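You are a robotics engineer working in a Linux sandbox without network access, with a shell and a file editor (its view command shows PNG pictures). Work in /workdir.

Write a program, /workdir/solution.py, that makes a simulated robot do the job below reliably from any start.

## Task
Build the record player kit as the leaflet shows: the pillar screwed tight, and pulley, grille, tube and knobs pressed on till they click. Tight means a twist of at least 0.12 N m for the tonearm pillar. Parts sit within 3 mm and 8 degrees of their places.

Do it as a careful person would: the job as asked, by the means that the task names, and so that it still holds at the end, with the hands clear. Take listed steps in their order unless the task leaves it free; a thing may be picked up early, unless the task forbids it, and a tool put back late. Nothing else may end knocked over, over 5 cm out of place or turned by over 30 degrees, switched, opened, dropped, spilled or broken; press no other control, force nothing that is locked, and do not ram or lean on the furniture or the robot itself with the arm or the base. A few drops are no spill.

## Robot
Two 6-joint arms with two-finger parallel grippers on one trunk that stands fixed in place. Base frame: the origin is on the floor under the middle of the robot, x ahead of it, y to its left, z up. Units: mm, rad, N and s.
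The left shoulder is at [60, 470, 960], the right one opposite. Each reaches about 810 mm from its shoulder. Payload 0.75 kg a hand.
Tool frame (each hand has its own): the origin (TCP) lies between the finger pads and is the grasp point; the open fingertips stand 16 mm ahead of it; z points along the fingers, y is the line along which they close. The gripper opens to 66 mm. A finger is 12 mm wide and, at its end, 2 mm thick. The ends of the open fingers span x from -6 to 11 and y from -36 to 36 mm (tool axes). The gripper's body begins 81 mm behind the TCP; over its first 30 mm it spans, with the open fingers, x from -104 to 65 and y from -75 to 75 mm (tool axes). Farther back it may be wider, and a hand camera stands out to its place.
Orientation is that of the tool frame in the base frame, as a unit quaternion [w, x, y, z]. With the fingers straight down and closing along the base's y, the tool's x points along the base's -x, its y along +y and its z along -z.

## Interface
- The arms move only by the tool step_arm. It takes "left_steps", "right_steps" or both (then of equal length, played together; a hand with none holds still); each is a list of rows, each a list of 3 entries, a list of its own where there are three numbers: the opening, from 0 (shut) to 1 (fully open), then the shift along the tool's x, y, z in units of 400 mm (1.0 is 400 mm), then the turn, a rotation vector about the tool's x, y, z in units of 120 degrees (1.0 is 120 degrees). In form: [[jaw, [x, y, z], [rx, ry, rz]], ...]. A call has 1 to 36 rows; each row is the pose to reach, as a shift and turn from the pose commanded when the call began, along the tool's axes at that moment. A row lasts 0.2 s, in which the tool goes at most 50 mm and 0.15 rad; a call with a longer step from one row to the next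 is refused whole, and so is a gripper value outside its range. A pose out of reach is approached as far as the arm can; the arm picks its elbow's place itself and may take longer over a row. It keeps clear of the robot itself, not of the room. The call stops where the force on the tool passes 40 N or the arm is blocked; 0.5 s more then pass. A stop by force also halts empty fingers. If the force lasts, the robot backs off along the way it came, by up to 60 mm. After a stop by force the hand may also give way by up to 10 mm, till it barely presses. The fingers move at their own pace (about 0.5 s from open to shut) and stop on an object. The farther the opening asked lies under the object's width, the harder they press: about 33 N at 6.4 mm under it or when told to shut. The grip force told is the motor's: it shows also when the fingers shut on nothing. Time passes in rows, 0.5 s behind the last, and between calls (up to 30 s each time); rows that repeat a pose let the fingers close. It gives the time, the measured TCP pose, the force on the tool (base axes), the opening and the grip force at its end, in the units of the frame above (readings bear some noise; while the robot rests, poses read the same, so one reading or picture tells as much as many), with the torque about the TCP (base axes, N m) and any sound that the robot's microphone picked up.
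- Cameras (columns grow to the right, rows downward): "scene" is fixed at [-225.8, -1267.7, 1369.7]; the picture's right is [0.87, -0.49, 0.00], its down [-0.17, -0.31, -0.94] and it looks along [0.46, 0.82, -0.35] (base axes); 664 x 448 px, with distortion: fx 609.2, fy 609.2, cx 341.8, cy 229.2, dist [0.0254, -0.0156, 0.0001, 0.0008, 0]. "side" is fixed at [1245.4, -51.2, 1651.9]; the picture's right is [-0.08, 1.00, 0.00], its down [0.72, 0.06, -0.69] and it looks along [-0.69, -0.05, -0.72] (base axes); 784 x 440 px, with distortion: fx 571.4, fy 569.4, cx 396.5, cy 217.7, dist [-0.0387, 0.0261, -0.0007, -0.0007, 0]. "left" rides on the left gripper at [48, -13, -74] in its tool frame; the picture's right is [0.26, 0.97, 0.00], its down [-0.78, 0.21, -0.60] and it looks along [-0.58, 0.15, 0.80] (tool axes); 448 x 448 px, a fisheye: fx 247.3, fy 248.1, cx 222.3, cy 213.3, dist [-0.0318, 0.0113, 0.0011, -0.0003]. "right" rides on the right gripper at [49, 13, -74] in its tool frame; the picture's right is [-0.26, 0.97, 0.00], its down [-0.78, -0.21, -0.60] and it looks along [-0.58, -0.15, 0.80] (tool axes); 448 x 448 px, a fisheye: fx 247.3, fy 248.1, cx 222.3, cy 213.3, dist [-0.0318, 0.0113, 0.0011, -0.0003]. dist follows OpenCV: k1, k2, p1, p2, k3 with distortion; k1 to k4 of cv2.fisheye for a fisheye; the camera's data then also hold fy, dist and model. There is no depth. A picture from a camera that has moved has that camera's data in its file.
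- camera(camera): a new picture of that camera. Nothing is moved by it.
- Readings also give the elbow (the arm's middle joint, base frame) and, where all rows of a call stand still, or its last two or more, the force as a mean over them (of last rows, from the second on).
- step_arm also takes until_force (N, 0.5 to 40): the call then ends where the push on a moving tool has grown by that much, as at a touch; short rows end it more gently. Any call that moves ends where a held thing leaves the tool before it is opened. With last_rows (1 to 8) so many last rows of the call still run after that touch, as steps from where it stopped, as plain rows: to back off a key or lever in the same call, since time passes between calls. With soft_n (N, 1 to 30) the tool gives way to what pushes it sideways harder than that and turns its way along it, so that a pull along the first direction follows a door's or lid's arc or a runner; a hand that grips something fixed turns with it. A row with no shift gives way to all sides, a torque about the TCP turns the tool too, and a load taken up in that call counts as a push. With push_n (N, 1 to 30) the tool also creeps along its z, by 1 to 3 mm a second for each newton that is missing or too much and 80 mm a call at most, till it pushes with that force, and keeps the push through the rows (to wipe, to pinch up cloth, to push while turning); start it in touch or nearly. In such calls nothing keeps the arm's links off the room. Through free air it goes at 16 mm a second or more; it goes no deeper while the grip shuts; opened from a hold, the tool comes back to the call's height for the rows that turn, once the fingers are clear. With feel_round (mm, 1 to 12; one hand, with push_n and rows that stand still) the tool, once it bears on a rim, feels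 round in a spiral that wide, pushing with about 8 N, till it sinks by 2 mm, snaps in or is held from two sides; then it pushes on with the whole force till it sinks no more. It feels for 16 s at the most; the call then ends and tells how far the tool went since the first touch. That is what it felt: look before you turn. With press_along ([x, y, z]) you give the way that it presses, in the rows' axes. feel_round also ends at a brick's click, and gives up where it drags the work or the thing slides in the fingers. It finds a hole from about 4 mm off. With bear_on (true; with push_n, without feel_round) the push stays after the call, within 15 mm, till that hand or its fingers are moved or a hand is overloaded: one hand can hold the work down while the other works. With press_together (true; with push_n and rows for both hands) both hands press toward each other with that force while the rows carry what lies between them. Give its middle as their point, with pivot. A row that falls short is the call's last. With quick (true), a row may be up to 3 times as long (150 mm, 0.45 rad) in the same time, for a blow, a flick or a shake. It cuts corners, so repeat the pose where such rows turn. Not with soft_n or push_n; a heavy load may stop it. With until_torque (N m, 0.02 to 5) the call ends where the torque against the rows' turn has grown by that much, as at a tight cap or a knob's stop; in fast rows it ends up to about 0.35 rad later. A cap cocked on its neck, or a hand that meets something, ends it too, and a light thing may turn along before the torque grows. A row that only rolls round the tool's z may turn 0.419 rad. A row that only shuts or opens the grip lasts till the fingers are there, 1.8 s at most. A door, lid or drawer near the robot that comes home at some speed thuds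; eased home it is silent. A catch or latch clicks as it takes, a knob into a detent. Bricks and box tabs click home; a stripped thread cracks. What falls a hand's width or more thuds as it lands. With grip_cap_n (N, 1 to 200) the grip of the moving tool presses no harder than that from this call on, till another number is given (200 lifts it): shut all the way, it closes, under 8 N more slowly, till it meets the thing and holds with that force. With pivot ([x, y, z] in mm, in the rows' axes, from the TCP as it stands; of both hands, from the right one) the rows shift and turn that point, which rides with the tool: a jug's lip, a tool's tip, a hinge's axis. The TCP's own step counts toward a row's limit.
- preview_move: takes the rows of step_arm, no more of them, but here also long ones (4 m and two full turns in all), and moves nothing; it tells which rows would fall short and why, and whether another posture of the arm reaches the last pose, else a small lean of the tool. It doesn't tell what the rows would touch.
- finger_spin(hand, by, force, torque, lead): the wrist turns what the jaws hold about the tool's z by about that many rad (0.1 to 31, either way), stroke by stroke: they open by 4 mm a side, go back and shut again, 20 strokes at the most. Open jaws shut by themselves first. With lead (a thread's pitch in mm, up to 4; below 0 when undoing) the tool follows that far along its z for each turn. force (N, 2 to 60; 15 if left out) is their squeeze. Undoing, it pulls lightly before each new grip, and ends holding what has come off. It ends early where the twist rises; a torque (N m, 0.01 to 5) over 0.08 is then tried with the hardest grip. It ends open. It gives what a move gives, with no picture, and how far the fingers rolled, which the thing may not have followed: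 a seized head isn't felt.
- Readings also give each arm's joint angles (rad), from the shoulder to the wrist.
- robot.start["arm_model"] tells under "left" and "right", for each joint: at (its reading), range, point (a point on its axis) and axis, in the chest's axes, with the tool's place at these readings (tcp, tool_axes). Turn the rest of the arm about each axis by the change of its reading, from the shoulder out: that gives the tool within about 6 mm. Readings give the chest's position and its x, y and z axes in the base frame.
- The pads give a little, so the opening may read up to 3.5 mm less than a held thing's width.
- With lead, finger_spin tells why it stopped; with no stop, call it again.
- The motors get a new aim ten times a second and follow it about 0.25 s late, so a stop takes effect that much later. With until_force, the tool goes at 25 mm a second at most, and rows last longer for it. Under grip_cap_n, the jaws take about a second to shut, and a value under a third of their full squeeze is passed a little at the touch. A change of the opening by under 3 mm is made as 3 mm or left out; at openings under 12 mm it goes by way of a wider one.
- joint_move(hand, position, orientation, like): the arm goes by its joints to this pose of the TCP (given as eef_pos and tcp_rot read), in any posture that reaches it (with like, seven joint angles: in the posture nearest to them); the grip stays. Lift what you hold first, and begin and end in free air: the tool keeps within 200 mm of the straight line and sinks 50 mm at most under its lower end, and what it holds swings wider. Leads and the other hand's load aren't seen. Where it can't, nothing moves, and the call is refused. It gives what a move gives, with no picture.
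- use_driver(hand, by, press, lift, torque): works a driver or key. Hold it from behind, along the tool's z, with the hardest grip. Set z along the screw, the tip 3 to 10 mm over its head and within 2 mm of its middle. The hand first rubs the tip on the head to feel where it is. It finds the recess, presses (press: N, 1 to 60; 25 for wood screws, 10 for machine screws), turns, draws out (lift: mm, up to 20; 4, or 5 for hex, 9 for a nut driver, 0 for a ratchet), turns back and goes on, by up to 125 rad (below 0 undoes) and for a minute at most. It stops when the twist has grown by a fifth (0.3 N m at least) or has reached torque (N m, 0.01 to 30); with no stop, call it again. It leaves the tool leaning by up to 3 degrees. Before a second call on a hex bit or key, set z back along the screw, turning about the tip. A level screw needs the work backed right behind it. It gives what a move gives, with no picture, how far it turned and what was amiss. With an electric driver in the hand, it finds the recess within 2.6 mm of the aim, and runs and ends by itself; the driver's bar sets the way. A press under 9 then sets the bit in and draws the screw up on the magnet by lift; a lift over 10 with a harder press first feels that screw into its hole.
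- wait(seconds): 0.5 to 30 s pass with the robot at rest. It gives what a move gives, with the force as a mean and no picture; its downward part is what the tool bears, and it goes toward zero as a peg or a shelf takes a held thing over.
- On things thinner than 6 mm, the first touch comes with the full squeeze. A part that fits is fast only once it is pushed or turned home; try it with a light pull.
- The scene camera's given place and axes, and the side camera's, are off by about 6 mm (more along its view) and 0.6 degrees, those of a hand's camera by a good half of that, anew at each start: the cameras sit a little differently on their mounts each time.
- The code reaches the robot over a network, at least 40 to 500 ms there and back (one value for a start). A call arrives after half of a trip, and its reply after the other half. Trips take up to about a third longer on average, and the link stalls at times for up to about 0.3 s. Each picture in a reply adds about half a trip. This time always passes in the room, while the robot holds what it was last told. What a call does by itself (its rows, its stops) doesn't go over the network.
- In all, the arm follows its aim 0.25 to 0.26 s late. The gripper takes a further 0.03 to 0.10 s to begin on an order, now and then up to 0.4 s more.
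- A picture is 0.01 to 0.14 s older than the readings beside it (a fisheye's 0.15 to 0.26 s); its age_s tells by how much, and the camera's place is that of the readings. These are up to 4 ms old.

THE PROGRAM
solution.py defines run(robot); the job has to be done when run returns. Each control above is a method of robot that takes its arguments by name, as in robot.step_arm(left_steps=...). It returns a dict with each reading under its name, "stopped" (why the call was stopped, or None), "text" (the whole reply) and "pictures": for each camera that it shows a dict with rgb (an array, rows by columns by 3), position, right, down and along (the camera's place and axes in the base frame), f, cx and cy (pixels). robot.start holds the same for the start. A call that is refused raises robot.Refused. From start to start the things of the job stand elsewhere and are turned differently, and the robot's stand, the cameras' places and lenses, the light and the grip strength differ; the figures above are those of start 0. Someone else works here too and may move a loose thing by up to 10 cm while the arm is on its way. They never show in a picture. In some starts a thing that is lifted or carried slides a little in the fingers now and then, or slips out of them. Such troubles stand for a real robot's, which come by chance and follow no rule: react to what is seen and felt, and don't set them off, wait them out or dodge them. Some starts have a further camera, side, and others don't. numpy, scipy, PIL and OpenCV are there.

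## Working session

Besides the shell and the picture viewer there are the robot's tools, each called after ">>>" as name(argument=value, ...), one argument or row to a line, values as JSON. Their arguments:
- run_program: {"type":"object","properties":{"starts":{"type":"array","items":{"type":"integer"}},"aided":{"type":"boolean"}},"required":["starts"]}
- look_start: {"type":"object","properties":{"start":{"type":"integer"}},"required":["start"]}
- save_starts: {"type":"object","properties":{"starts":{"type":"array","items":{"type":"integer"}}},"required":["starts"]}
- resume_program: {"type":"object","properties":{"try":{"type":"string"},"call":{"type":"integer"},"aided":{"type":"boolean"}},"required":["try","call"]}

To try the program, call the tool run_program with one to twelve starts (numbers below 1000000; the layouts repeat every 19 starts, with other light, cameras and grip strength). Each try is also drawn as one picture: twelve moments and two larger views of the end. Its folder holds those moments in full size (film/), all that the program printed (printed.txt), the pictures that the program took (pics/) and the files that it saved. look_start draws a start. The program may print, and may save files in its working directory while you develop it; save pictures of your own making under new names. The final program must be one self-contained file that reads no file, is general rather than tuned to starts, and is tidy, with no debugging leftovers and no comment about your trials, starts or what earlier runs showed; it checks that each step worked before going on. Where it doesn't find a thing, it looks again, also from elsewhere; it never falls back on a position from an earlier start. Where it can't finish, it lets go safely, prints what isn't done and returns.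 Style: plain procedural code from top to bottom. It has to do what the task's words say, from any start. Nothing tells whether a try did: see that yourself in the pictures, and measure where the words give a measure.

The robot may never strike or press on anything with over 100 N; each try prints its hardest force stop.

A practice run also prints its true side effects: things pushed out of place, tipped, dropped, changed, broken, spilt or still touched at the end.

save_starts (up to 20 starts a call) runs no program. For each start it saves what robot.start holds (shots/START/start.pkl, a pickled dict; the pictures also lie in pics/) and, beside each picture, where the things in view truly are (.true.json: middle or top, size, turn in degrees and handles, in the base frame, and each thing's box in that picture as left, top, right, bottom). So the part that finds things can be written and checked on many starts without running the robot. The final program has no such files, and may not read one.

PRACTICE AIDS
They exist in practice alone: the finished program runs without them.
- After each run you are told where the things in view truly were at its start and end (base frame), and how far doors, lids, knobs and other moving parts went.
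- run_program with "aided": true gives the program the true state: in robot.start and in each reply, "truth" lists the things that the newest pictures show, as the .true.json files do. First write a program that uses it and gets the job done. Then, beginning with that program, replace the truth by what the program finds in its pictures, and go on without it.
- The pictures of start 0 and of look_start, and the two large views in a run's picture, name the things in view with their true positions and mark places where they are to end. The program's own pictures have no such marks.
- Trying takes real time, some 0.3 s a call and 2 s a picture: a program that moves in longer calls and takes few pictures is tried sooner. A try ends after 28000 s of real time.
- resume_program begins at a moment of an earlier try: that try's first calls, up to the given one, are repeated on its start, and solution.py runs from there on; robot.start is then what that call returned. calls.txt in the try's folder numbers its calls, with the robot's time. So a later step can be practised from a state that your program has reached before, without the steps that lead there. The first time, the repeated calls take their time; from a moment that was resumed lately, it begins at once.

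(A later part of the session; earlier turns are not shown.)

```bash
cd /workdir && cp -r src src_052 && cat src/10_arm.py src/20_shapes.py
```

```text
"""Builds the record player kit in the order of its leaflet.

The hand cameras are calibrated on the plinth, the parts are found by fitting their outlines, and the
plinth is slid into reach. Each part is then picked up, stood upright or handed over where that is
needed, put in its place and checked. Units are mm, rad and N; poses are 4 x 4 matrices.
"""
import contextlib
import itertools
from collections import Counter

import cv2
import numpy as np
from scipy.linalg import block_diag
from scipy.spatial.transform import Rotation

HANDS = ("left", "right")
OTHER = {"left": "right", "right": "left"}
UP = np.array([0.0, 0.0, 1.0])


class Setback(Exception):
    """A step did not work out."""


# ---------------------------------------------------------------- poses

def make_pose(rotation=None, place=(0.0, 0.0, 0.0)):
    """One pose or an array of them, from rotation matrices and places."""
    rotation = np.eye(3) if rotation is None else np.asarray(rotation)
    place = np.asarray(place, float)
    pose = np.zeros(np.broadcast_shapes(rotation.shape[:-2], place.shape[:-1]) + (4, 4))
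    pose[..., :3, :3] = rotation
    pose[..., :3, 3] = place
    pose[..., 3, 3] = 1.0
    return pose


def shift(x, y, z):
    return make_pose(None, np.stack(np.broadcast_arrays(x, y, z), -1))


def offset(pose, vector):
    """The pose shifted along the base's axes."""
    return make_pose(None, vector) @ pose


def turn(axis, angle):
    """Rotation about "x", "y" or "z", for one angle or an array of them."""
    angle = np.asarray(angle, float)
    i, j = {"x": (1, 2), "y": (2, 0), "z": (0, 1)}[axis]
    pose = np.tile(np.eye(4), angle.shape + (1, 1))
    pose[..., i, i] = pose[..., j, j] = np.cos(angle)
    pose[..., j, i] = np.sin(angle)
    pose[..., i, j] = -np.sin(angle)
    return pose


def from_twist(twist):
    """The pose given by a rotation vector and a shift."""
    return make_pose(cv2.Rodrigues(np.array(twist[:3], float))[0], twist[3:6])


def to_twist(pose):
    return np.concatenate([Rotation.from_matrix(pose[..., :3, :3]).as_rotvec(), pose[..., :3, 3]], -1)


def inverse(pose):
    back = np.swapaxes(pose[..., :3, :3], -1, -2)
    return make_pose(back, -(back @ pose[..., :3, 3:])[..., 0])


def transform(pose, points):
    """Points (n, 3) under one pose or an array of them, or one point under one pose."""
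    points = np.asarray(points)
    if points.ndim == 1:
        return pose[..., :3, :3] @ points + pose[..., :3, 3]
    return points @ np.swapaxes(pose[..., :3, :3], -1, -2) + pose[..., None, :3, 3]


def dot(a, b):
    return np.einsum("...i,...i->...", a, b)


def length(vector):
    return np.sqrt(dot(vector, vector))


def unit(vector):
    return vector / (length(vector)[..., None] + 1e-9)


def heading(vector):
    return np.arctan2(vector[..., 1], vector[..., 0])


def tool_pose(place, bearing=0.0, lean=0.0, spin=0.0, roll=0.0):
    """Fingers down, then leaning toward the bearing and spun about their own axis."""
    return (make_pose(None, place) @ turn("z", bearing) @ turn("y", np.pi - np.asarray(lean))
            @ turn("x", roll) @ turn("z", spin))


# ---------------------------------------------------------------- arm model

UPPER_ARM, ELBOW_CROOK, FOREARM, HAND = np.hypot(300, 60), np.arctan2(60, 300), 300.0, 199.6
JOINT_LOW = np.array([-2.0, -0.9, 0.33, -2.3, 0.3, -2.8])
JOINT_HIGH = np.array([2.0, 1.205, 2.7, 2.3, 2.1, 2.8])
JOINT_FRICTION = np.array([4.0, 13.0, 9.0, 2.5, 3.0, 5.0]) / 1000    # rad by which a joint trails its aim
JOINT_SAG = np.array([0.0, 2.8, 3.3, 13.0, 13.0, 60.0]) / 1000        # rad per N m of the arm's own weight
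JOINT_STIFFNESS = np.array([43.0, 265.0, 227.0, 78.0, 37.0, 10.4])    # N m per rad
PINCH = np.array([2.5, 0.0, 10.0])                                    # the middle of the fingertips in the tool's frame
FINGERTIP = np.array([3.4, 0.0, 15.9])                                # and their very end


def arm_frames(joints):
    """The frames of the six joints and of the tool, seen from the shoulder."""
    q = np.moveaxis(np.asarray(joints), -1, 0)
    links = (turn("z", q[0]), turn("y", q[1]), shift(60, 0, 300) @ turn("y", q[2]),
             shift(0, 0, FOREARM) @ turn("z", q[3]), turn("y", q[4]), turn("z", q[5]), shift(0, 0, HAND))
    return list(itertools.accumulate(links, np.matmul))


def solve_joints(pose):
    """The joints that give a tool pose seen from the shoulder; a straight arm where it is too far."""
    wrist = pose[..., :3, 3] - HAND * pose[..., :3, 2]
    bend = np.arccos(np.clip((dot(wrist, wrist) - UPPER_ARM ** 2 - FOREARM ** 2) / (2 * UPPER_ARM * FOREARM), -1, 1))
    rise = (np.arctan2(length(wrist[..., :2]), wrist[..., 2])
            - np.arctan2(FOREARM * np.sin(bend), UPPER_ARM + FOREARM * np.cos(bend)))
    rest = turn("y", -rise - bend) @ turn("z", -heading(wrist)) @ pose
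    return np.stack([heading(wrist), rise - ELBOW_CROOK, bend + ELBOW_CROOK, heading(rest[..., :3, 2]),
                     np.arccos(np.clip(rest[..., 2, 2], -1, 1)), np.arctan2(rest[..., 2, 1], -rest[..., 2, 0])], -1)


def tool_at(arm, joints):
    """Where the tool truly is at these joint readings."""
    return arm["base"] @ arm_frames(joints + arm["offsets"])[-1]


def joints_for(arm, pose):
    """The joint readings at which the tool truly has this pose."""
    return solve_joints(inverse(arm["base"]) @ pose) - arm["offsets"]


def within_limits(joints):
    """Whether the joints are in range, with the hand's housing clear of the forearm."""
    folded = (joints[..., 4] > 1.7) & (np.abs(joints[..., 5]) > 2.2)
    return np.all((joints > JOINT_LOW) & (joints < JOINT_HIGH), -1) & ~folded


def jacobian(joints, point=(0.0, 0.0, 0.0), frame=6):
    """How each joint moves a point that is fixed in one of the arm's frames (3 x 6, mm per rad)."""
    frames = np.array(arm_frames(joints))
    axes = frames[np.arange(6), :3, [2, 1, 1, 2, 1, 2]]
    moves = np.cross(axes, transform(frames[frame], point) - frames[:6, :3, 3])
    return moves.T * (np.arange(6) <= frame)


def sag(arm, joints):
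    """How far the joints must be aimed past their readings to bear the arm's weight and to give its push."""
    weights = ((7.8, (36, 0, 180), 1), (7.4, (0, 0, 150), 2), (8.8, (-5, 0, 80), 5))
    own = sum(weight * jacobian(joints, point, frame)[2] for weight, point, frame in weights)
    return (own * JOINT_SAG + arm["push"] @ jacobian(joints + arm["offsets"], PINCH) / JOINT_STIFFNESS) / 1000


# ---------------------------------------------------------------- motion

JAW_OPEN = 66.0


def read_pose(reply, hand):
    w, x, y, z = reply[hand + "_tcp_rot"]
    return make_pose(Rotation.from_quat([x, y, z, w]).as_matrix(), reply[hand + "_eef_pos"])


def camera_pose(picture):
    axes = np.array([picture["right"], picture["down"], picture["along"]]).T
    return make_pose(Rotation.from_matrix(axes).as_matrix(), picture["position"])


def new_arm(robot, hand):
    """What is known of an arm before it is calibrated."""
    start = robot.start
    shoulder = make_pose(None, np.round(np.add(start["chest position"], start["arm_model"][hand]["point"][1])))
    picture = start["pictures"].get(hand) or robot.camera(camera=hand)["pictures"][hand]
    mount = inverse(read_pose(start, hand)) @ camera_pose(picture)
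    return {"hand": hand, "shoulder": shoulder, "given_mount": mount, "base": shoulder, "mount": mount,
            "offsets": np.zeros(6), "errors": np.zeros(17), "jaw": JAW_OPEN, "push": np.zeros(3),
            "aim": solve_joints(inverse(shoulder) @ read_pose(start, hand)), "way": np.zeros(6), "drift": np.inf,
            "gain": 0.003, "held": None, "parked": True}


def note_readings(cell, reply):
    cell["reply"] = reply
    if any(sound in str(reply.get("heard")) for sound in ("snap", "click")):
        cell["fast"][cell["at work"]] = True
    for hand in HANDS:
        arm = cell[hand]
        arm["read"] = read_pose(reply, hand)
        arm["joints"] = solve_joints(inverse(arm["shoulder"]) @ arm["read"])
        arm["tool"] = tool_at(arm, arm["joints"])
        arm["width"] = reply[hand + "_gripper_width"]
        arm["load"], arm["twist"] = reply[hand + "_ft_force"][2], reply[hand + "_torque"][2]


def jump(cell, hand, joints):
    """Go to these joints by an absolute move, after which the arm's aim is known exactly. Close to
    the other arm the robot refuses such a move, and then all stays as it is."""
    arm, robot = cell[hand], cell["robot"]
    aim = joints + sag(arm, joints)
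    pose = arm["shoulder"] @ arm_frames(aim)[-1]
    x, y, z, w = Rotation.from_matrix(pose[:3, :3]).as_quat().tolist()
    mirror = np.array([-1, 1, 1, -1, 1, -1]) if hand == "left" else 1
    with contextlib.suppress(robot.Refused):
        reply = robot.joint_move(hand=hand, position=pose[:3, 3].tolist(), orientation=[w, x, y, z],
                                 like=np.insert(aim * mirror, 2, 0.0).tolist())
        arm["aim"], arm["way"], arm["drift"] = aim, np.sign(joints - arm["joints"]), 0
        note_readings(cell, reply)


def short_steps(start, aims):
    """The aims, with more between them where a step is longer than a row may be."""
    steps, ahead = [start], list(aims)[::-1]
    while ahead:
        move = to_twist(inverse(arm_frames(steps[-1])[-1]) @ arm_frames(ahead[-1])[-1])
        if length(move[:3]) < (0.146 if np.abs(np.delete(move, 2)).max() > 1e-9 else 0.41) and length(move[3:]) < 49:
            steps.append(ahead.pop())
        else:
            ahead.append((steps[-1] + ahead[-1]) / 2)
    return np.array(steps[1:])


def play(cell, hand, aims, **options):
    """Aim an arm's joints row by row. Tells whether all rows ran in full. The true aim drifts a little
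    from the reckoned one with each call, and by an unknown way when a call is cut short."""
    arm = cell[hand]
    steps = short_steps(arm["aim"], np.clip(aims, JOINT_LOW - 0.2, JOINT_HIGH + [0.2, 0.01, 0.2, 0.2, 0.08, 0.2]))
    for chunk in np.array_split(steps, -(-len(steps) // 36)):
        moves = to_twist(inverse(arm_frames(arm["aim"])[-1]) @ arm_frames(chunk)[-1])
        rows = [[float(np.clip(arm["jaw"] / JAW_OPEN, 0, 1)), (move[3:] / 400).tolist(), (move[:3] / np.radians(120)).tolist()]
                for move in moves.round(8)]
        note_readings(cell, cell["robot"].step_arm(**{hand + "_steps": rows}, **options))
        stopped = bool(cell["reply"]["stopped"] or options)
        cut_short = stopped or "out of reach" in cell["reply"]["text"]
        arm["aim"] = arm["joints"] + sag(arm, arm["joints"]) * (not stopped) if cut_short else chunk[-1]
        arm["drift"] += np.inf if cut_short else 1
        check_hold(cell, hand)
        if cut_short:
            return False
    return True


def check_hold(cell, hand):
    """Make sure that the fingers still stand as far apart as the part in them is wide."""
    arm = cell[hand]
    if arm["held"]:
        cell["last seen"][arm["held"]] = arm["tool"][:3, 3]
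        if not -4.5 < arm["width"] - arm["grip"] < 3 or "left the tool" in str(cell["reply"]["stopped"]):
            raise Setback(f"the {arm['held']} is not held as it should be")


def aims_along(arm, path, afresh=False):
    """The aims that lead the joints along a path in spite of their sag and friction. Unless they start afresh,
    they keep whatever lead the aim has on the joints beyond these two."""
    aims, last = [], arm["joints"]
    lead = 0 if afresh else arm["aim"] - last - sag(arm, last) - JOINT_FRICTION * arm["way"]
    for joints in path:
        arm["way"] = np.clip(arm["way"] + (joints - last) / 0.0004, -1, 1)
        aims.append(joints + lead + sag(arm, joints) + JOINT_FRICTION * arm["way"])
        last = joints
    return aims


def paced(path, pace):
    """Rows along a finely given path of joints, up to pace mm long, that start and end gently."""
    poses = arm_frames(path)[-1]
    moves = to_twist(inverse(poses[:-1]) @ poses[1:])
    clock = np.r_[0, np.cumsum(np.maximum(length(moves[:, :3]) / 0.135, length(moves[:, 3:]) / pace) + 1e-9)]
    rows = np.arange(1, int(clock[-1]) + 4)
    speeds = np.minimum(np.minimum(rows / 2, (rows[::-1] / 3) ** 2), 1)
    return np.transpose([np.interp(np.cumsum(speeds) / speeds.sum() * clock[-1], clock, joint) for joint in path.T])


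def straight_path(arm, goal, count=21):
    """Joints along the straight way from where the tool is to a goal."""
    twist = to_twist(inverse(arm["tool"]) @ goal)
    return joints_for(arm, np.array([arm["tool"] @ from_twist(twist * share) for share in np.linspace(0, 1, count)]))


def glide(cell, hand, goal, pace=20, afresh=False):
    """Lead the tool straight to a pose. Tells whether nothing stopped it."""
    arm = cell[hand]
    return play(cell, hand, aims_along(arm, paced(straight_path(arm, goal), pace), afresh))


def steer(cell, hand, goal, point, axis, pace, force):
    """Edge a point of the tool along an axis to its goal, a step at a time, once the wrist has brought it in line.
    It gives up where the tool bears down with some force or falls behind. Gives how far the point still has to go."""
    arm, ease, across = cell[hand], np.array([0, 0, 0.02, 1, 1, 0]), np.eye(3) - np.outer(axis, axis)
    miss = transform(goal, point) - transform(arm["tool"], point)
    due, free_loads, lining_up = miss @ axis, [max(arm["load"], 2)], 6
    while 0.6 < miss @ axis < due + 12 - 10 * axis[2] and arm["load"] < np.median(free_loads) + force:
        lining_up = (lining_up - 1) * (length(across @ miss) > 3)
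        before, stride = miss @ axis, np.clip(miss @ axis, 1.5, pace) * (lining_up <= 0)
        moves = across @ jacobian(arm["joints"] + arm["offsets"], point)
        sideways = 0.45 * ease * (np.linalg.solve(moves * ease @ moves.T + 200 * np.eye(3), across @ miss) @ moves)
        onward = joints_for(arm, offset(arm["tool"], stride * axis)) - arm["joints"]
        due -= stride if play(cell, hand, [arm["aim"] + onward + np.clip(sideways, -0.01, 0.01)]) else np.inf
        miss = transform(goal, point) - transform(arm["tool"], point)
        if before - miss @ axis > 0.6 * stride:
            free_loads.append(arm["load"])
    return miss @ axis


def park_joints(arm):
    side = np.sign(arm["shoulder"][1, 3])
    return joints_for(arm, tool_pose([350, 520 * side, 1000], 0.17 * side))


# ---------------------------------------------------------------- shapes

SKY, PAPER, GREY, METAL, STEEL, DARK, CREAM, RED, ORANGE, BRASS, YELLOW, BLUE, GLASS = range(13)
LOOKS = np.array([    # by finish: hue and its spread (degrees), ranges of saturation and brightness, credit for white glare
    [208, 15, 0.05, 0.34, 0.42, 2.0, 0.85],
    [0, 45, -0.01, 0.3, 0.2, 2.0, 1.0],
    [0, 0, -0.03, 0.03, 0.2, 0.65, 0.6],
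    [170, 40, -0.06, 0.12, 0.2, 2.0, 1.0],
    [210, 60, -0.05, 0.17, 0.0, 0.46, 0.8],
    [230, 30, -0.03, 0.15, 0.0, 0.37, 0.15],
    [42, 12, 0.04, 0.38, 0.28, 2.0, 0.8],
    [3, 8, 0.33, 1.0, 0.22, 2.0, 0.3],
    [25, 6, 0.4, 1.0, 0.3, 2.0, 0.3],
    [44, 9, 0.45, 1.0, 0.2, 2.0, 0.4],
    [48, 12, 0.3, 1.0, 0.38, 2.0, 0.4],
    [221, 8, 0.38, 1.0, 0.22, 2.0, 0.3]], np.float32)
SOLID = np.dtype([("frame", float, (4, 4)), ("half", float, 3), ("corner", float), ("finish", int)])
EDGE = np.dtype([("point", float, 3), ("along", float, 3), ("out", float, 3), ("face", float, 3),
                 ("other face", float, 3), ("sharp", bool), ("finish", int), ("bevel", float)])
SKIN = np.dtype([("point", float, 3), ("out", float, 3), ("finish", int)])
HERE, NO_SOLIDS = np.eye(4), np.zeros(0, SOLID)


def spaced(low, high, step):
    count = int(np.ceil((high - low) / step - 1e-6))
    return low + (high - low) * (np.arange(count) + 0.5) / max(count, 1)


def level(angle):
    return np.stack([np.cos(angle), np.sin(angle), 0 * angle], -1)


def ring_round(place, radius):
    return place + radius * level(np.arange(8) * np.pi / 4)


def records(kind, frame, points, *fields):
    """A table of edge or skin samples, with its points and directions taken out of their frame."""
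    table = np.zeros(len(points), kind)
    table["point"] = transform(frame, points)
    for name, field in zip(kind.names[1:], fields):
        table[name] = field @ frame[:3, :3].T if kind[name].shape else field
    return table


def outline(half_x, half_y, corner, step):
    """Points and outward normals round a rectangle with rounded corners."""
    core = np.array([half_x - corner, half_y - corner, 0])
    normals = [level(spaced(0, 2 * np.pi, min(step / corner, 0.7)))] if corner else []
    points = [np.sign(normal) * core + corner * normal for normal in normals]
    for normal in np.round(level(np.arange(4) * np.pi / 2)):
        along = np.abs(np.cross(UP, normal))
        points.append(normal * (core + corner) + np.outer(spaced(-core @ along, core @ along, step), along))
        normals.append(np.tile(normal, (len(points[-1]), 1)))
    return np.vstack(points), np.vstack(normals)


def block(finish, half_x, half_y, low, high, frame=HERE, corner=0.0, bevel=0.8):
    """A solid with samples of its edges and of its skin."""
    step = max(2.5, (half_x + half_y) / 40)
    core = np.array([half_x - corner, half_y - corner, 0])
    solid = np.array([(frame @ shift(0, 0, (low + high) / 2), (half_x, half_y, (high - low) / 2), corner, finish)], SOLID)
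    rim, out = outline(half_x, half_y, corner, step)
    edges, skin = [], []
    for z, cap in ((low, -UP), (high, UP)):
        edges.append(records(EDGE, frame, rim + z * UP, np.cross(UP, out), out + cap, out, cap, True, finish, bevel))
        skin += [records(SKIN, frame, rim[::skip] * share + z * UP, cap, finish) for skip, share in ((2, 0.85), (3, 0.6))]
    facet = np.pi / (32 if corner else 4)
    angles = spaced(0, 2 * np.pi, 2 * facet)
    for z in spaced(low, high, step):
        points = np.sign(level(angles)) * core + corner * level(angles) + z * UP
        edges.append(records(EDGE, frame, points, UP, level(angles), level(angles - facet), level(angles + facet),
                             not corner, finish, 0 if corner else bevel))
    skin += [records(SKIN, frame, rim[::2] + z * UP, out[::2], finish) for z in spaced(low, high, 2 * step)]
    shown = slice(0 if finish == GLASS else None)
    return {"solids": solid, "edges": np.concatenate(edges)[shown], "skin": np.concatenate(skin)[shown],
            "hull": np.vstack([table["point"][::2] for table in edges[:2] + skin[4:]])}


def rod(finish, radius, low, high, frame=HERE, bevel=0.8):
    return block(finish, radius, radius, low, high, frame, radius, bevel)


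def mark(finish, half_x, half_y, corner, frame, side=1):
    """The border of a patch on a face, or with side -1 of a hole in it."""
    rim, out = outline(half_x, half_y, corner, max(2.5, (half_x + half_y) / 40))
    return {"edges": records(EDGE, frame, rim, np.cross(UP, out), side * out, UP, -UP, True, finish)}


def bore(finish, radius, x, y, z, frame=HERE):
    return mark(finish, radius, radius, radius, frame @ shift(x, y, z), -1)


def patch(finish, half_x, half_y, corner, frame):
    return {**mark(finish, half_x, half_y, corner, frame), "skin": block(finish, half_x, half_y, 0, 0, frame)["skin"]}


def plain(piece):
    """The piece as an obstacle only."""
    return {"solids": piece["solids"], "hull": piece["hull"]}


def gaps(solids, points):
    """The signed distance from each solid to each point."""
    return gaps_within(solids, transform(inverse(solids["frame"]), points))


def gaps_within(solids, local):
    beyond = np.abs(local) - solids["half"][:, None]
    corner = solids["corner"][:, None]
    x, y, z = beyond[..., 0] + corner, beyond[..., 1] + corner, beyond[..., 2]
    flat = np.hypot(np.maximum(x, 0), np.maximum(y, 0)) + np.minimum(np.maximum(x, y), 0) - corner
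    return np.hypot(np.maximum(flat, 0), np.maximum(z, 0)) + np.minimum(np.maximum(flat, z), 0)


def join(*pieces):
    """One shape from pieces, without the samples that lie on or in another piece."""
    shape = {key: np.concatenate([piece[key] for piece in pieces if key in piece]) for key in ("solids", "hull")}
    for key in ("edges", "skin"):
        table = np.concatenate([piece[key] for piece in pieces if key in piece])
        shape[key] = table[(gaps(opaque(shape["solids"]), table["point"]) < 0.05).sum(0) < 2]
    return shape


def moved(shape, pose):
    tables = {key: records(shape[key].dtype, pose, *[shape[key][field] for field in shape[key].dtype.names]) for key in ("edges", "skin")}
    return {"solids": placed(shape["solids"], pose), "hull": transform(pose, shape["hull"]), **tables}


def opaque(solids):
    return solids[solids["finish"] != GLASS]


def placed(solids, pose):
    solids = solids.copy()
    solids["frame"] = pose @ solids["frame"]
    return solids
```

```bash
cd /workdir && cat src/25_kit.py src/30_vision.py
```

```text
# ---------------------------------------------------------------- the kit

TABLE, TRAY_HEIGHT, PLINTH_HEIGHT = 740.0, 6.0, 40.0
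TRAYS = ("left tray", "right tray")
FLIP, ALONG_Y, ACROSS = turn("x", np.pi), turn("x", -np.pi / 2), turn("z", np.pi / 2)
HOLES = {"motor": (13.4, -105, -36), "bush": (9.4, -55, 0), "pillar": (4.3, 55, 62),
         "speaker": (13.5, 112, 72), "tube": (7.4, 112, 5)}    # radius and place in the plinth's top
POST, REST_SLOT, KNOB_SHAFTS = shift(-92, -17.3, 0), shift(55, -28, 0), (shift(117, -40, 0), shift(117, -84, 0))
LEAFLET_PAGE = turn("y", -1.045) @ shift(153, 0, 0)


def tray(rings, *others):
    """A tray with its holders. A ring is given by its place, radius and height."""
    return join(block(GREY, 150, 125, -TRAY_HEIGHT, 0, corner=12), *others,
                *[rod(GREY, radius, 0, height, shift(x, y, 0)) for x, y, radius, height in rings],
                *[bore(GREY, radius - 4, x, y, height) for x, y, radius, height in rings])


def ring(finish, radius, inner, height, bevel):
    return join(rod(finish, radius, 0, height, bevel=bevel), bore(finish, inner, 0, 0, height), bore(finish, inner, 0, 0, 0, FLIP))


SHAPES = {
    "plinth": join(
        plain(block(SKY, 150, 110, 8 - PLINTH_HEIGHT, 0, corner=16)), patch(SKY, 149, 109, 15.5, HERE),
        mark(SKY, 7.4, 5.4, 0, REST_SLOT, -1), *[bore(SKY, *hole, 0) for hole in HOLES.values()],
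        plain(rod(METAL, 6, 0, 12, POST)), plain(rod(METAL, 2.5, 12, 24, POST)),
        *[plain(rod(METAL, radius, 0, top, shaft)) for shaft in KNOB_SHAFTS for radius, top in ((6.6, 3), (3, 14))]),
    "left tray": tray([(-110, 85, 13, 19), (-110, 0, 8.7, 21), (-110, -85, 17, 21)], plain(rod(GREY, 20, 0, 14, shift(50, 0, 0)))),
    "right tray": tray([(114, 30, 8.2, 13), (114, -30, 11, 11), (114, -93, 17.4, 15)],
                       *[block(GREY, 11, 2, 0, 16, shift(39, y, 0)) for y in (-39, -21)],
                       *[plain(block(GREY, 8, 2, 0, 13, shift(39, y, 0))) for y in (21, 39)],
                       *[plain(block(GREY, 5, 2.5, 0, 18, shift(-41, y, 0))) for y in (87, 103)],
                       plain(rod(GREY, 10, 0, 10, shift(52, 95, 0)))),
    "leaflet": join(plain(block(PAPER, 160, 214, -80, 0, LEAFLET_PAGE)), patch(PAPER, 153, 211, 0, LEAFLET_PAGE)),
    "robot": join(block(DARK, 170, 600, 750, 835)),
    "hand": join(block(DARK, 40, 50, -75, -25), block(DARK, 45, 95, -122, -55), rod(DARK, 65, -260, -100),
                 block(DARK, 112, 46, -160, -60, shift(-25, 0, 0))),
    "under the tonearm": join(block(DARK, 18, 72, -90, 0, shift(0, -86, 0))),
    "motor": join(rod(BLUE, 15, 0, 9, bevel=1), rod(METAL, 11.9, -19.6, 0), rod(METAL, 1.8, 9, 21.4)),
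    "bush": join(ring(BRASS, 14, 4.7, 9, 0.6), rod(BRASS, 7.9, -18, 0), bore(BRASS, 4.7, 0, 0, 18, FLIP)),
    "idler": ring(RED, 15, 3.2, 11, 1),
    "pulley": ring(BRASS, 7, 2.6, 14, 1),
    "hub": join(rod(CREAM, 25, 0, 16, bevel=0.5), rod(METAL, 3.4, -20, 0), rod(METAL, 3.4, 16, 38), rod(METAL, 2, 38, 40)),
    "platter": join(rod(DARK, 84.5, 0, 10), bore(DARK, 15.6, 36, 0, 10), bore(DARK, 15.6, -36, 0, 10), bore(DARK, 4.8, 0, 0, 10)),
    "adapter": ring(YELLOW, 19, 4.1, 11, 1.6),
    "rest": join(block(DARK, 9, 7, 0, 47), block(DARK, 6, 4, -14, 0),
                 *[block(DARK, 2.2, 7, 47, 56, shift(x, 0, 0)) for x in (-6.8, 6.8)]),
    "pillar": join(rod(METAL, 11.5, 0, 43, bevel=1), rod(METAL, 2.5, -11.5, 0), rod(METAL, 2, 43, 58)),
    "tonearm": join(
        rod(DARK, 11, -8, 8), bore(DARK, 3.5, 0, 0, 8), rod(METAL, 3.8, -121, -11, ALONG_Y),
        rod(DARK, 7, 15, 18, ALONG_Y), rod(METAL, 3.7, 11, 44, ALONG_Y),
        block(DARK, 10.6, 14.5, -3, 3, shift(0, -135.5, 0), 3), mark(DARK, 6.5, 9.3, 0, shift(0, -136, 3), -1)),
    "counterweight": ring(STEEL, 12, 4.5, 18, 1.5),
    "cartridge": join(block(RED, 9, 11.8, 0, 10), block(RED, 6, 9, -11, 0), plain(rod(METAL, 0.6, -14, -11))),
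    "tube": join(rod(DARK, 11, 0, 12), rod(DARK, 5.9, -10, 0), rod(METAL, 6.5, 12, 38), rod(GLASS, 10, 12, 55)),
    "speaker": join(rod(DARK, 21, 0, 9, bevel=1.2), rod(METAL, 12, -14, 0)),
    "grille": join(rod(CREAM, 25, 0, 14, bevel=0.5), bore(CREAM, 22, 0, 0, 0, FLIP)),
    "knob": join(rod(ORANGE, 11, 0, 16), bore(ORANGE, 4, 0, 0, 0, FLIP)),
}


def part(parent, seat, depth, grips, tilts, spins=None, click=False, reversible=False):
    """A part slides down its own z by depth into its seat on its parent. A grip is a frame whose y the
    fingers close along, and a width. On a level floor the part rests at one of its tilts and, unless it
    is round, at one of its spins. These angles are degrees."""
    grips = [(shift(0, 0, frame) if np.isscalar(frame) else frame, width) for frame, width in grips]
    return {"parent": parent, "seat": seat, "depth": depth, "grips": grips, "tilts": np.radians(tilts),
            "spins": np.radians(spins or [0]), "round": spins is None, "click": click, "reversible": reversible}


def in_hole(name):
    return shift(*HOLES[name][1:], 0)


KIT = {    # in the order of the leaflet
    "motor": part("plinth", in_hole("motor"), 20, [(4.5, 30), (-9, 24)], (0, 81)),
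    "bush": part("plinth", in_hole("bush"), 18, [(4.5, 28), (-9, 16)], (0, 71, 180)),
    "pulley": part("motor", shift(0, 0, 10), 11.5, [(7, 14)], (0, 90), click=True),
    "idler": part("plinth", POST @ shift(0, 0, 12), 12, [(5.5, 30)], (0, 90), reversible=True),
    "hub": part("bush", shift(0, 0, 9), 20, [(8, 50), (28, 7), (-11, 7)], (0, 44, 90, 134)),
    "platter": part("hub", shift(0, 0, 16), 24, [(shift(0, 0, 5) @ ACROSS, 43)], (0,), (0, 36, 72, 108, 144)),
    "adapter": part("platter", shift(0, 0, 10), 14, [(5.5, 38)], (0, 90), reversible=True),
    "rest": part("plinth", REST_SLOT, 14, [(34, 14), (shift(0, 0, 40) @ ACROSS, 18)], (0, 90), (0, 90)),
    "pillar": part("plinth", in_hole("pillar"), 11.5, [(33, 23), (22, 23)], (0, 90)),
    "tonearm": part("pillar", shift(0, 0, 51), 15, [(turn("z", angle), 22) for angle in np.radians([90, -90, 60, -60, 120, -120])]
                    + [(shift(0, -35, 0) @ turn("z", angle), 8) for angle in np.radians([90, -90])], (0,), (0,)),
    "counterweight": part("tonearm", ALONG_Y @ shift(0, 0, 18), 26, [(9, 24)], (0, 90), reversible=True),
    "cartridge": part("tonearm", shift(0, -136, 3), 11, [(shift(0, 0, 5) @ ACROSS, 18), (5, 24)], (0, 74, 180), (0, 90)),
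    "tube": part("plinth", in_hole("tube"), 10, [(7, 22), (28, 20)], (0, 91), click=True),
    "speaker": part("plinth", in_hole("speaker"), 14, [(4.5, 42), (-7, 24)], (0, 57, 180)),
    "grille": part("speaker", shift(0, 0, 1), 8, [(7, 50)], (0, 90, 180), click=True),
    "knob 1": part("plinth", KNOB_SHAFTS[0] @ shift(0, 0, 3), 11, [(8, 22)], (0, 90, 180), click=True),
    "knob 2": part("plinth", KNOB_SHAFTS[1] @ shift(0, 0, 3), 11, [(8, 22)], (0, 90, 180), click=True),
}
SEARCH_ORDER = ("platter", "adapter", "idler", "motor", "bush", "knob 1", "knob 2", "cartridge", "hub", "grille",
                "tonearm", "rest", "pulley", "speaker", "tube", "pillar", "counterweight")    # the most distinct first


# ---------------------------------------------------------------- the gripper

FINGER = np.array([    # sections of a finger: z, least and most x, inner and outer y from the pad
    [15.9, -1.7, 8.5, 0.0, 2.5],
    [0.0, -6.3, 11.5, 0.0, 9.5],
    [-38.0, -20.0, 19.0, 4.0, 28.0],
    [-53.0, -26.0, 27.0, 6.0, 33.0],
    [-75.0, -25.0, 25.0, 0.0, 40.0]])


def finger_sections(heights, width):
    """The corners of both fingers at these tool heights: finger, height, corner, xyz."""
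    low, high, inner, outer = (np.interp(-heights, -FINGER[:, 0], column) for column in FINGER.T[1:])
    corners = np.array([(x, y + width / 2, heights) for x, y in ((low, inner), (high, inner), (high, outer), (low, outer))])
    return corners.transpose(2, 0, 1) * np.array([[1, 1, 1], [1, -1, 1]])[:, None, None]


def hand_points(width):
    """Points all over the hand, the denser the nearer they are to the fingertips."""
    corners = finger_sections(np.array([15.9, 11, 5, -2, -10, -19, -29, -40, -53, -65]), width)
    rail = itertools.product((-25, 25), range(-75, 76, 15), (-75, -102))
    housing = [(x, y, z) for y in range(-26, 27, 13)
               for x, z in ((-45, -98), (-64, -98), (-82, -98), (-100, -98), (-109, -110), (-117, -122), (46, -72), (66, -72), (66, -95))]
    wrist = itertools.product((-35, 35), (-35, 35), (-150, -230))
    return np.vstack([corners.reshape(-1, 3), (corners + np.roll(corners, 1, 2)).reshape(-1, 3) / 2, [*rail, *housing, *wrist]])


def fingertip_shape():
    """The outline that the tips of the open fingers show to their own camera."""
    lines = np.array([[(-1.7, 33, 15.9), (-8, 34.5, -5), (-1, 0, 0)], [(-1.7, 33, 15.9), (8, 33, 15.9), (0, 0, 1)],
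                      [(8.4, 35, 15.9), (12.3, 45, -5), (0, 1, 0)]])
    edges = [records(EDGE, HERE, np.linspace(start, end, 10)[1:-1], unit(end - start), out, -UP, UP, True, DARK)
             for start, end, out in np.vstack([lines, lines * [1, -1, 1]])]
    return {"solids": NO_SOLIDS, "edges": np.concatenate(edges)}


# ---------------------------------------------------------------- pictures

TABLE_COLOUR = np.array([0.502, 0.57, 0.545], np.float32)
FIELD = np.stack(np.meshgrid(np.arange(200, 800, 4.0), np.arange(-600, 680, 4.0), [TABLE + 14], indexing="ij"), -1)[:, :, 0]


def lens(view, local):
    """The pixels of points that are given in the camera's frame."""
    radial = length(local[..., :2]) + 1e-9
    angle = np.arctan2(radial, local[..., 2])
    scale = angle * np.polyval(view["bend"], angle ** 2) / radial
    return (local[..., :2] * scale[..., None] * view["focal"] + view["centre"]).astype(np.float32)


def project(view, points, pose=HERE):
    return lens(view, transform(inverse(view["pose"]) @ pose, points))


def sample(image, pixels, mode=cv2.INTER_LINEAR):
    if not pixels.size:
        return np.zeros(pixels.shape[:-1] + image.shape[2:], image.dtype)
    values = cv2.remap(image, pixels.reshape(len(pixels), -1, 2).astype(np.float32), None, mode)
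    return values.reshape(pixels.shape[:-1] + image.shape[2:])


def make_view(arm, picture):
    """A hand camera's picture with its pose, the pixels that the hand leaves free, and colours balanced on the table.
    What is burnt out stays white."""
    tool = make_pose((camera_pose(picture) @ inverse(arm["given_mount"]))[:3, :3], arm["read"][:3, 3])
    view = {"hand": arm["hand"], "joints": solve_joints(inverse(arm["shoulder"]) @ tool), "width": arm["width"],
            "focal": np.array([picture["f"], picture["fy"]]), "centre": np.array([picture["cx"], picture["cy"]]),
            "bend": np.r_[picture["dist"][::-1], 1.0]}
    place_view(arm, view)
    rgb = picture["rgb"].astype(np.float32)
    pixels = project(view, FIELD[::3, ::3])
    colours = sample(cv2.blur(rgb, (5, 5)), pixels)
    gains = TABLE_COLOUR / (colours[(sample(view["free"], pixels) > 0) & (colours.max(-1) < 250)] + 1)
    if "tint" not in arm:
        greenness = np.minimum(gains[:, 0], gains[:, 2]) / gains[:, 1]
        arm["tint"] = np.median((gains / gains[:, 1:2])[greenness > np.median(greenness)], 0)
    table = np.abs(gains / gains[:, 1:2] - arm["tint"]).max(1) < 0.04
    if table.sum() > 50:
        arm["gain"] = np.percentile(gains[table, 1], 40)
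    burnt = np.maximum(rgb - 240, 0) / 15
    view["rgb"] = np.float32(arm["gain"] * (rgb * arm["tint"] + burnt * (280 * arm["tint"].max() - 255 * arm["tint"])))
    return view


def place_view(arm, view):
    """Give a view the pose and the finger mask that follow from its arm's calibration."""
    view["tool"] = tool_at(arm, view["joints"])
    view["pose"] = view["tool"] @ arm["mount"]
    free = np.zeros((448, 448), np.uint8)
    cv2.circle(free, tuple(int(v) for v in view["centre"]), 247, 1, -1)
    free[385:] = 0
    for finger in project(view, finger_sections(np.linspace(15.5, -75, 13), view["width"]), view["tool"]):
        for ends in zip(finger, finger[1:]):
            cv2.fillConvexPoly(free, cv2.convexHull(np.vstack(ends).round().astype(np.int32)), 0)
    view["free"] = cv2.erode(free, np.ones((5, 5)), borderValue=0)


def likeness(colours, finish, glare=1.0):
    """How well colours suit a finish, from 0 to 1."""
    if not colours.size:
        return np.zeros(colours.shape[:-1])
    hsv = cv2.cvtColor(np.maximum(colours, 0).reshape(1, -1, 3), cv2.COLOR_RGB2HSV).reshape(colours.shape)
    hue, saturation, value = np.moveaxis(hsv, -1, 0)
    saturation = saturation * np.minimum(value / 0.3, 1)
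    own_hue, spread, pale, vivid, dim, bright, credit = np.moveaxis(LOOKS[finish], -1, 0)
    toward, aside = saturation * np.cos(np.radians(hue - own_hue)), saturation * np.sin(np.radians(hue - own_hue))
    misses = ((np.abs(aside) - 0.025) / (0.03 + np.radians(spread) * np.abs(toward)) - 0.5,
              np.maximum((pale - toward) / (0.04 + 0.4 * np.abs(pale)), (toward - vivid) / (0.04 + 0.4 * vivid)),
              np.maximum(dim - value, value - bright) / 0.1)
    white = np.clip((colours.min(-1) - 0.56) / 0.06, 0, 1)
    return np.maximum(np.prod([np.clip(1 - miss, 0, 1) for miss in misses], 0), glare * credit * white)


def hidden(solids, eye, points):
    """Which points lie behind one of the solids."""
    frames = inverse(solids["frame"])
    start = transform(frames, points + 1.5 * unit(eye - points))
    ray = transform(frames, np.atleast_2d(eye)) - start + 1e-9
    half = solids["half"][:, None] - 0.25
    enter = np.maximum(((-np.sign(ray) * half - start) / ray).max(-1), 0)
    leave = np.minimum(((np.sign(ray) * half - start) / ray).min(-1), 1)
    nearest = np.clip(-dot(start[..., :2], ray[..., :2]) / dot(ray[..., :2], ray[..., :2]), enter, leave)
    return ((enter < leave) & (gaps_within(solids, start + nearest[..., None] * ray) < -0.2)).any(0)


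def facing(table, eye):
    """Which samples of a shape face the eye (one or an array of eyes), and which lie on its silhouette."""
    sight = eye[..., None, :] - table["point"]
    if table.dtype == SKIN:
        front = dot(unit(sight), table["out"]) > 0.3
        return front, front
    one, other = dot(sight, table["face"]) > 0, dot(sight, table["other face"]) > 0
    return (one != other) | (one & other & table["sharp"]), one != other


def in_sight(view, shape, kind, pose, blockers):
    """The edge or skin samples that a view shows, whether they lie on the silhouette, and their pixels."""
    eye = transform(inverse(pose), view["pose"][:3, 3])
    front, contour = facing(shape[kind], eye)
    table, contour = shape[kind][front], contour[front]
    pixels = project(view, table["point"], pose)
    seen = sample(view["free"], pixels, cv2.INTER_NEAREST) > 0
    solids = opaque(np.concatenate([shape["solids"], placed(blockers, inverse(pose))]))
    seen[seen] = ~hidden(solids, eye, table["point"][seen])
    return table[seen], contour[seen], pixels[seen], eye


# ---------------------------------------------------------------- fitting shapes to pictures

def edge_clues(view, shape, pose, blockers, reach, swell=0.0):
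    """For each edge sample in sight: how a twist or a swelling of the shape moves it across itself (pixels),
    its worth, and the offsets and strengths of the picture's edges within reach of it."""
    edges, contour, pixels, eye = in_sight(view, shape, "edges", pose, blockers)
    across = unit(np.cross(edges["point"] - eye, edges["along"]))
    across *= np.sign(dot(across, edges["out"]))[:, None]
    along = unit(project(view, edges["point"] + 0.3 * edges["along"], pose) - pixels)
    normal = along[:, ::-1] * [1, -1]
    gain = dot(project(view, edges["point"] + 0.3 * across, pose) - pixels, normal) / 0.3
    normal *= np.sign(gain)[:, None]
    steps = np.arange(-reach - 2.5, reach + 2.6, 0.5)
    lines = pixels[:, None] + (steps + swell * np.abs(gain)[:, None])[..., None] * normal[:, None]
    one, other = (sample(view["rgb"], lines + side * along[:, None], cv2.INTER_CUBIC) for side in (-0.75, 0.75))
    colours = (one + other) / 2
    light = np.where((edges["finish"] == METAL)[:, None, None], colours, colours ** 2)
    slope = length(light[:, 5:-3] - light[:, 3:-5] + light[:, 6:-2] - light[:, 2:-6])
    contrast = np.maximum(length(colours[:, 7:-1] - colours[:, 1:-7]) - length(one - other)[:, 4:-4], 0)
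    contrast /= 0.05 + 0.15 * colours[:, 4:-4].max(-1)
    like = likeness(colours, edges["finish"][:, None])
    inside = like[:, :-8]
    suits = np.where(contour[:, None], 0.2 + 0.35 * inside + 0.45 * np.clip(inside - like[:, 8:], 0, 1), 0.6)
    free = sample(view["free"], lines, cv2.INTER_NEAREST)[:, 4:-4]
    before, peak, after = slope[:, :-2], slope[:, 1:-1], slope[:, 2:]
    strength = (peak >= before) * (peak > after) * (suits * free * contrast ** 2 / (1 + contrast ** 2))[:, 1:-1]
    offsets = steps[5:-5] + 0.25 * np.clip((after - before) / np.maximum(2 * peak - before - after, 1e-6), -1, 1)
    jut = dot(across, edges["out"])
    offsets += (np.abs(gain) * edges["bevel"] * np.where(contour, jut - 1, 0.3 * jut))[:, None]
    moves = np.c_[np.cross(edges["point"], across), across, np.ones(len(edges))] * np.abs(gain)[:, None]
    return moves, np.where(contour, 1.0, 0.4), offsets, strength


def stiffness(turns, shifts):
    """The information in a pose that is known to so many rad and mm."""
    return np.diag(np.r_[np.ones(3) * turns, np.ones(3) * shifts] ** -2.0)


def refine(views, shape, pose, trust, blockers=NO_SOLIDS, reaches=(5, 3, 2, 1.5), slack=0.001):
    """Draw a shape onto the edges in the views, which may show it fatter or leaner by some slack.
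    Gives its pose and the information that they hold on it."""
    start, swell, trust = pose, 0.0, block_diag(trust, slack ** -2)
    for reach in reaches:
        moves, worth, offsets, strength = map(np.concatenate, zip(*[edge_clues(view, shape, pose, blockers, reach, swell) for view in views]))
        rows, change, strayed = np.arange(len(moves)), np.zeros(7), np.r_[to_twist(inverse(start) @ pose), swell]
        for spread in reach * np.array([0.7, 0.6, 0.5, 0.4, 0.35]):
            pull = strength / (1 + ((offsets - (moves @ change)[:, None]) / spread) ** 2) ** 1.5
            best = pull.argmax(1)
            weighted = moves.T * (worth * pull[rows, best] / spread ** 2)
            information = weighted @ moves
            change = np.linalg.solve(information + trust, weighted @ offsets[rows, best] - trust @ strayed)
        pose, swell = pose @ from_twist(change), swell + change[6]
    return pose, information[:6, :6]


def agreement(views, shape, pose, blockers=NO_SOLIDS):
    """How well the views bear out a shape at a pose by its edges and colours, from 0 to 1."""
    found, sought, alike, tried = 0.0, 5.0, 0.0, 1.0
    for view in views:
        _, worth, offsets, strength = edge_clues(view, shape, pose, blockers, 2)
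        found += worth @ (strength * np.exp(-0.5 * offsets ** 2)).max(1)
        sought += worth.sum()
        skin, _, pixels, _ = in_sight(view, shape, "skin", pose, blockers)
        alike += likeness(sample(view["rgb"], pixels), skin["finish"]).sum()
        tried += len(skin)
    return found / sought * alike / tried


def floor_maps(view, centre, count, grain, finishes):
    """A view laid onto a level grid: its edges in eight directions and its likeness to some finishes.
    Each map is zero where the view tells nothing."""
    steps = np.arange(-2 * count, 2 * count + 1) * grain / 2
    pixels = project(view, centre + np.stack(np.broadcast_arrays(steps[:, None], steps, 0), -1))
    colours = cv2.GaussianBlur(sample(view["rgb"], pixels), (3, 3), 0.6)
    by_x, by_y = np.gradient(colours, axis=(0, 1))
    cosine, sine = dot(by_x, by_x) - dot(by_y, by_y), 2 * dot(by_x, by_y)
    size = np.hypot(cosine, sine) + 0.04 ** 2
    maps = [cv2.dilate(np.maximum(cosine * c + sine * s, 0) ** 2 / size ** 2, np.ones((3, 3)))[::2, ::2] - 0.25
            for c, s, _ in level(np.arange(8) * np.pi / 4).tolist()]
    maps += [likeness(colours[::2, ::2], finish) - 0.6 for finish in finishes]
    return np.array(maps, np.float32) * sample(view["free"], pixels[::2, ::2], cv2.INTER_NEAREST)


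def search(views, shape, poses, span, grain, count):
    """Slide a shape in each of these poses over the views, up to span sideways. Gives the best few poses."""
    centre = transform(poses, shape["hull"].mean(0)).mean(0)
    slide = int(span / grain)
    extent = slide + int(1.6 * length(shape["hull"] - shape["hull"].mean(0)).max() / grain) + 4
    finishes = np.unique(shape["skin"]["finish"])
    scores = np.zeros((len(poses), 2 * slide + 1, 2 * slide + 1))
    for view in views:
        maps = floor_maps(view, centre, extent, grain, finishes)
        windows = np.lib.stride_tricks.sliding_window_view(maps, scores.shape[1:], (1, 2))
        eye = view["pose"][:3, 3]
        eyes = transform(inverse(poses), eye)
        for table in (shape["edges"], shape["skin"]):
            which, index = np.nonzero(facing(table, eyes)[1])
            seen = ~hidden(opaque(shape["solids"]), eyes[which], table["point"][index])
            which, shown = which[seen], table[index[seen]]
            rays = dot(poses[which, :3, :3], shown["point"][:, None]) + poses[which, :3, 3] - eye
            spots = (eye - centre + rays * (centre[2] - eye[2]) / rays[:, 2:])[:, :2]
            cells = np.clip(np.round(spots / grain).astype(int) + extent - slide, 0, 2 * (extent - slide))
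            if table.dtype == EDGE:
                across = np.cross(rays, dot(poses[which, :3, :3], shown["along"][:, None]))
                layers = np.round(heading(across) * 8 / np.pi).astype(int) % 8
            else:
                layers = 8 + np.searchsorted(finishes, shown["finish"])
            for rows in np.split(np.arange(len(which)), np.flatnonzero(np.diff(which)) + 1):
                scores[which[rows[:1]]] += windows[layers[rows], cells[rows, 0], cells[rows, 1]].sum(0) / (len(rows) + 1)
    scores = scores.reshape(len(poses), -1)
    x, y = np.array(np.divmod(scores.argmax(1), 2 * slide + 1)) - slide
    best = []
    for pose in (shift(x * grain, y * grain, 0) @ poses)[np.argsort(-scores.max(1))]:
        if len(best) < count and all(np.sum(pose[:3, :3] * other[:3, :3]) < 2.75 for other in best):
            best.append(pose)
    return best
```

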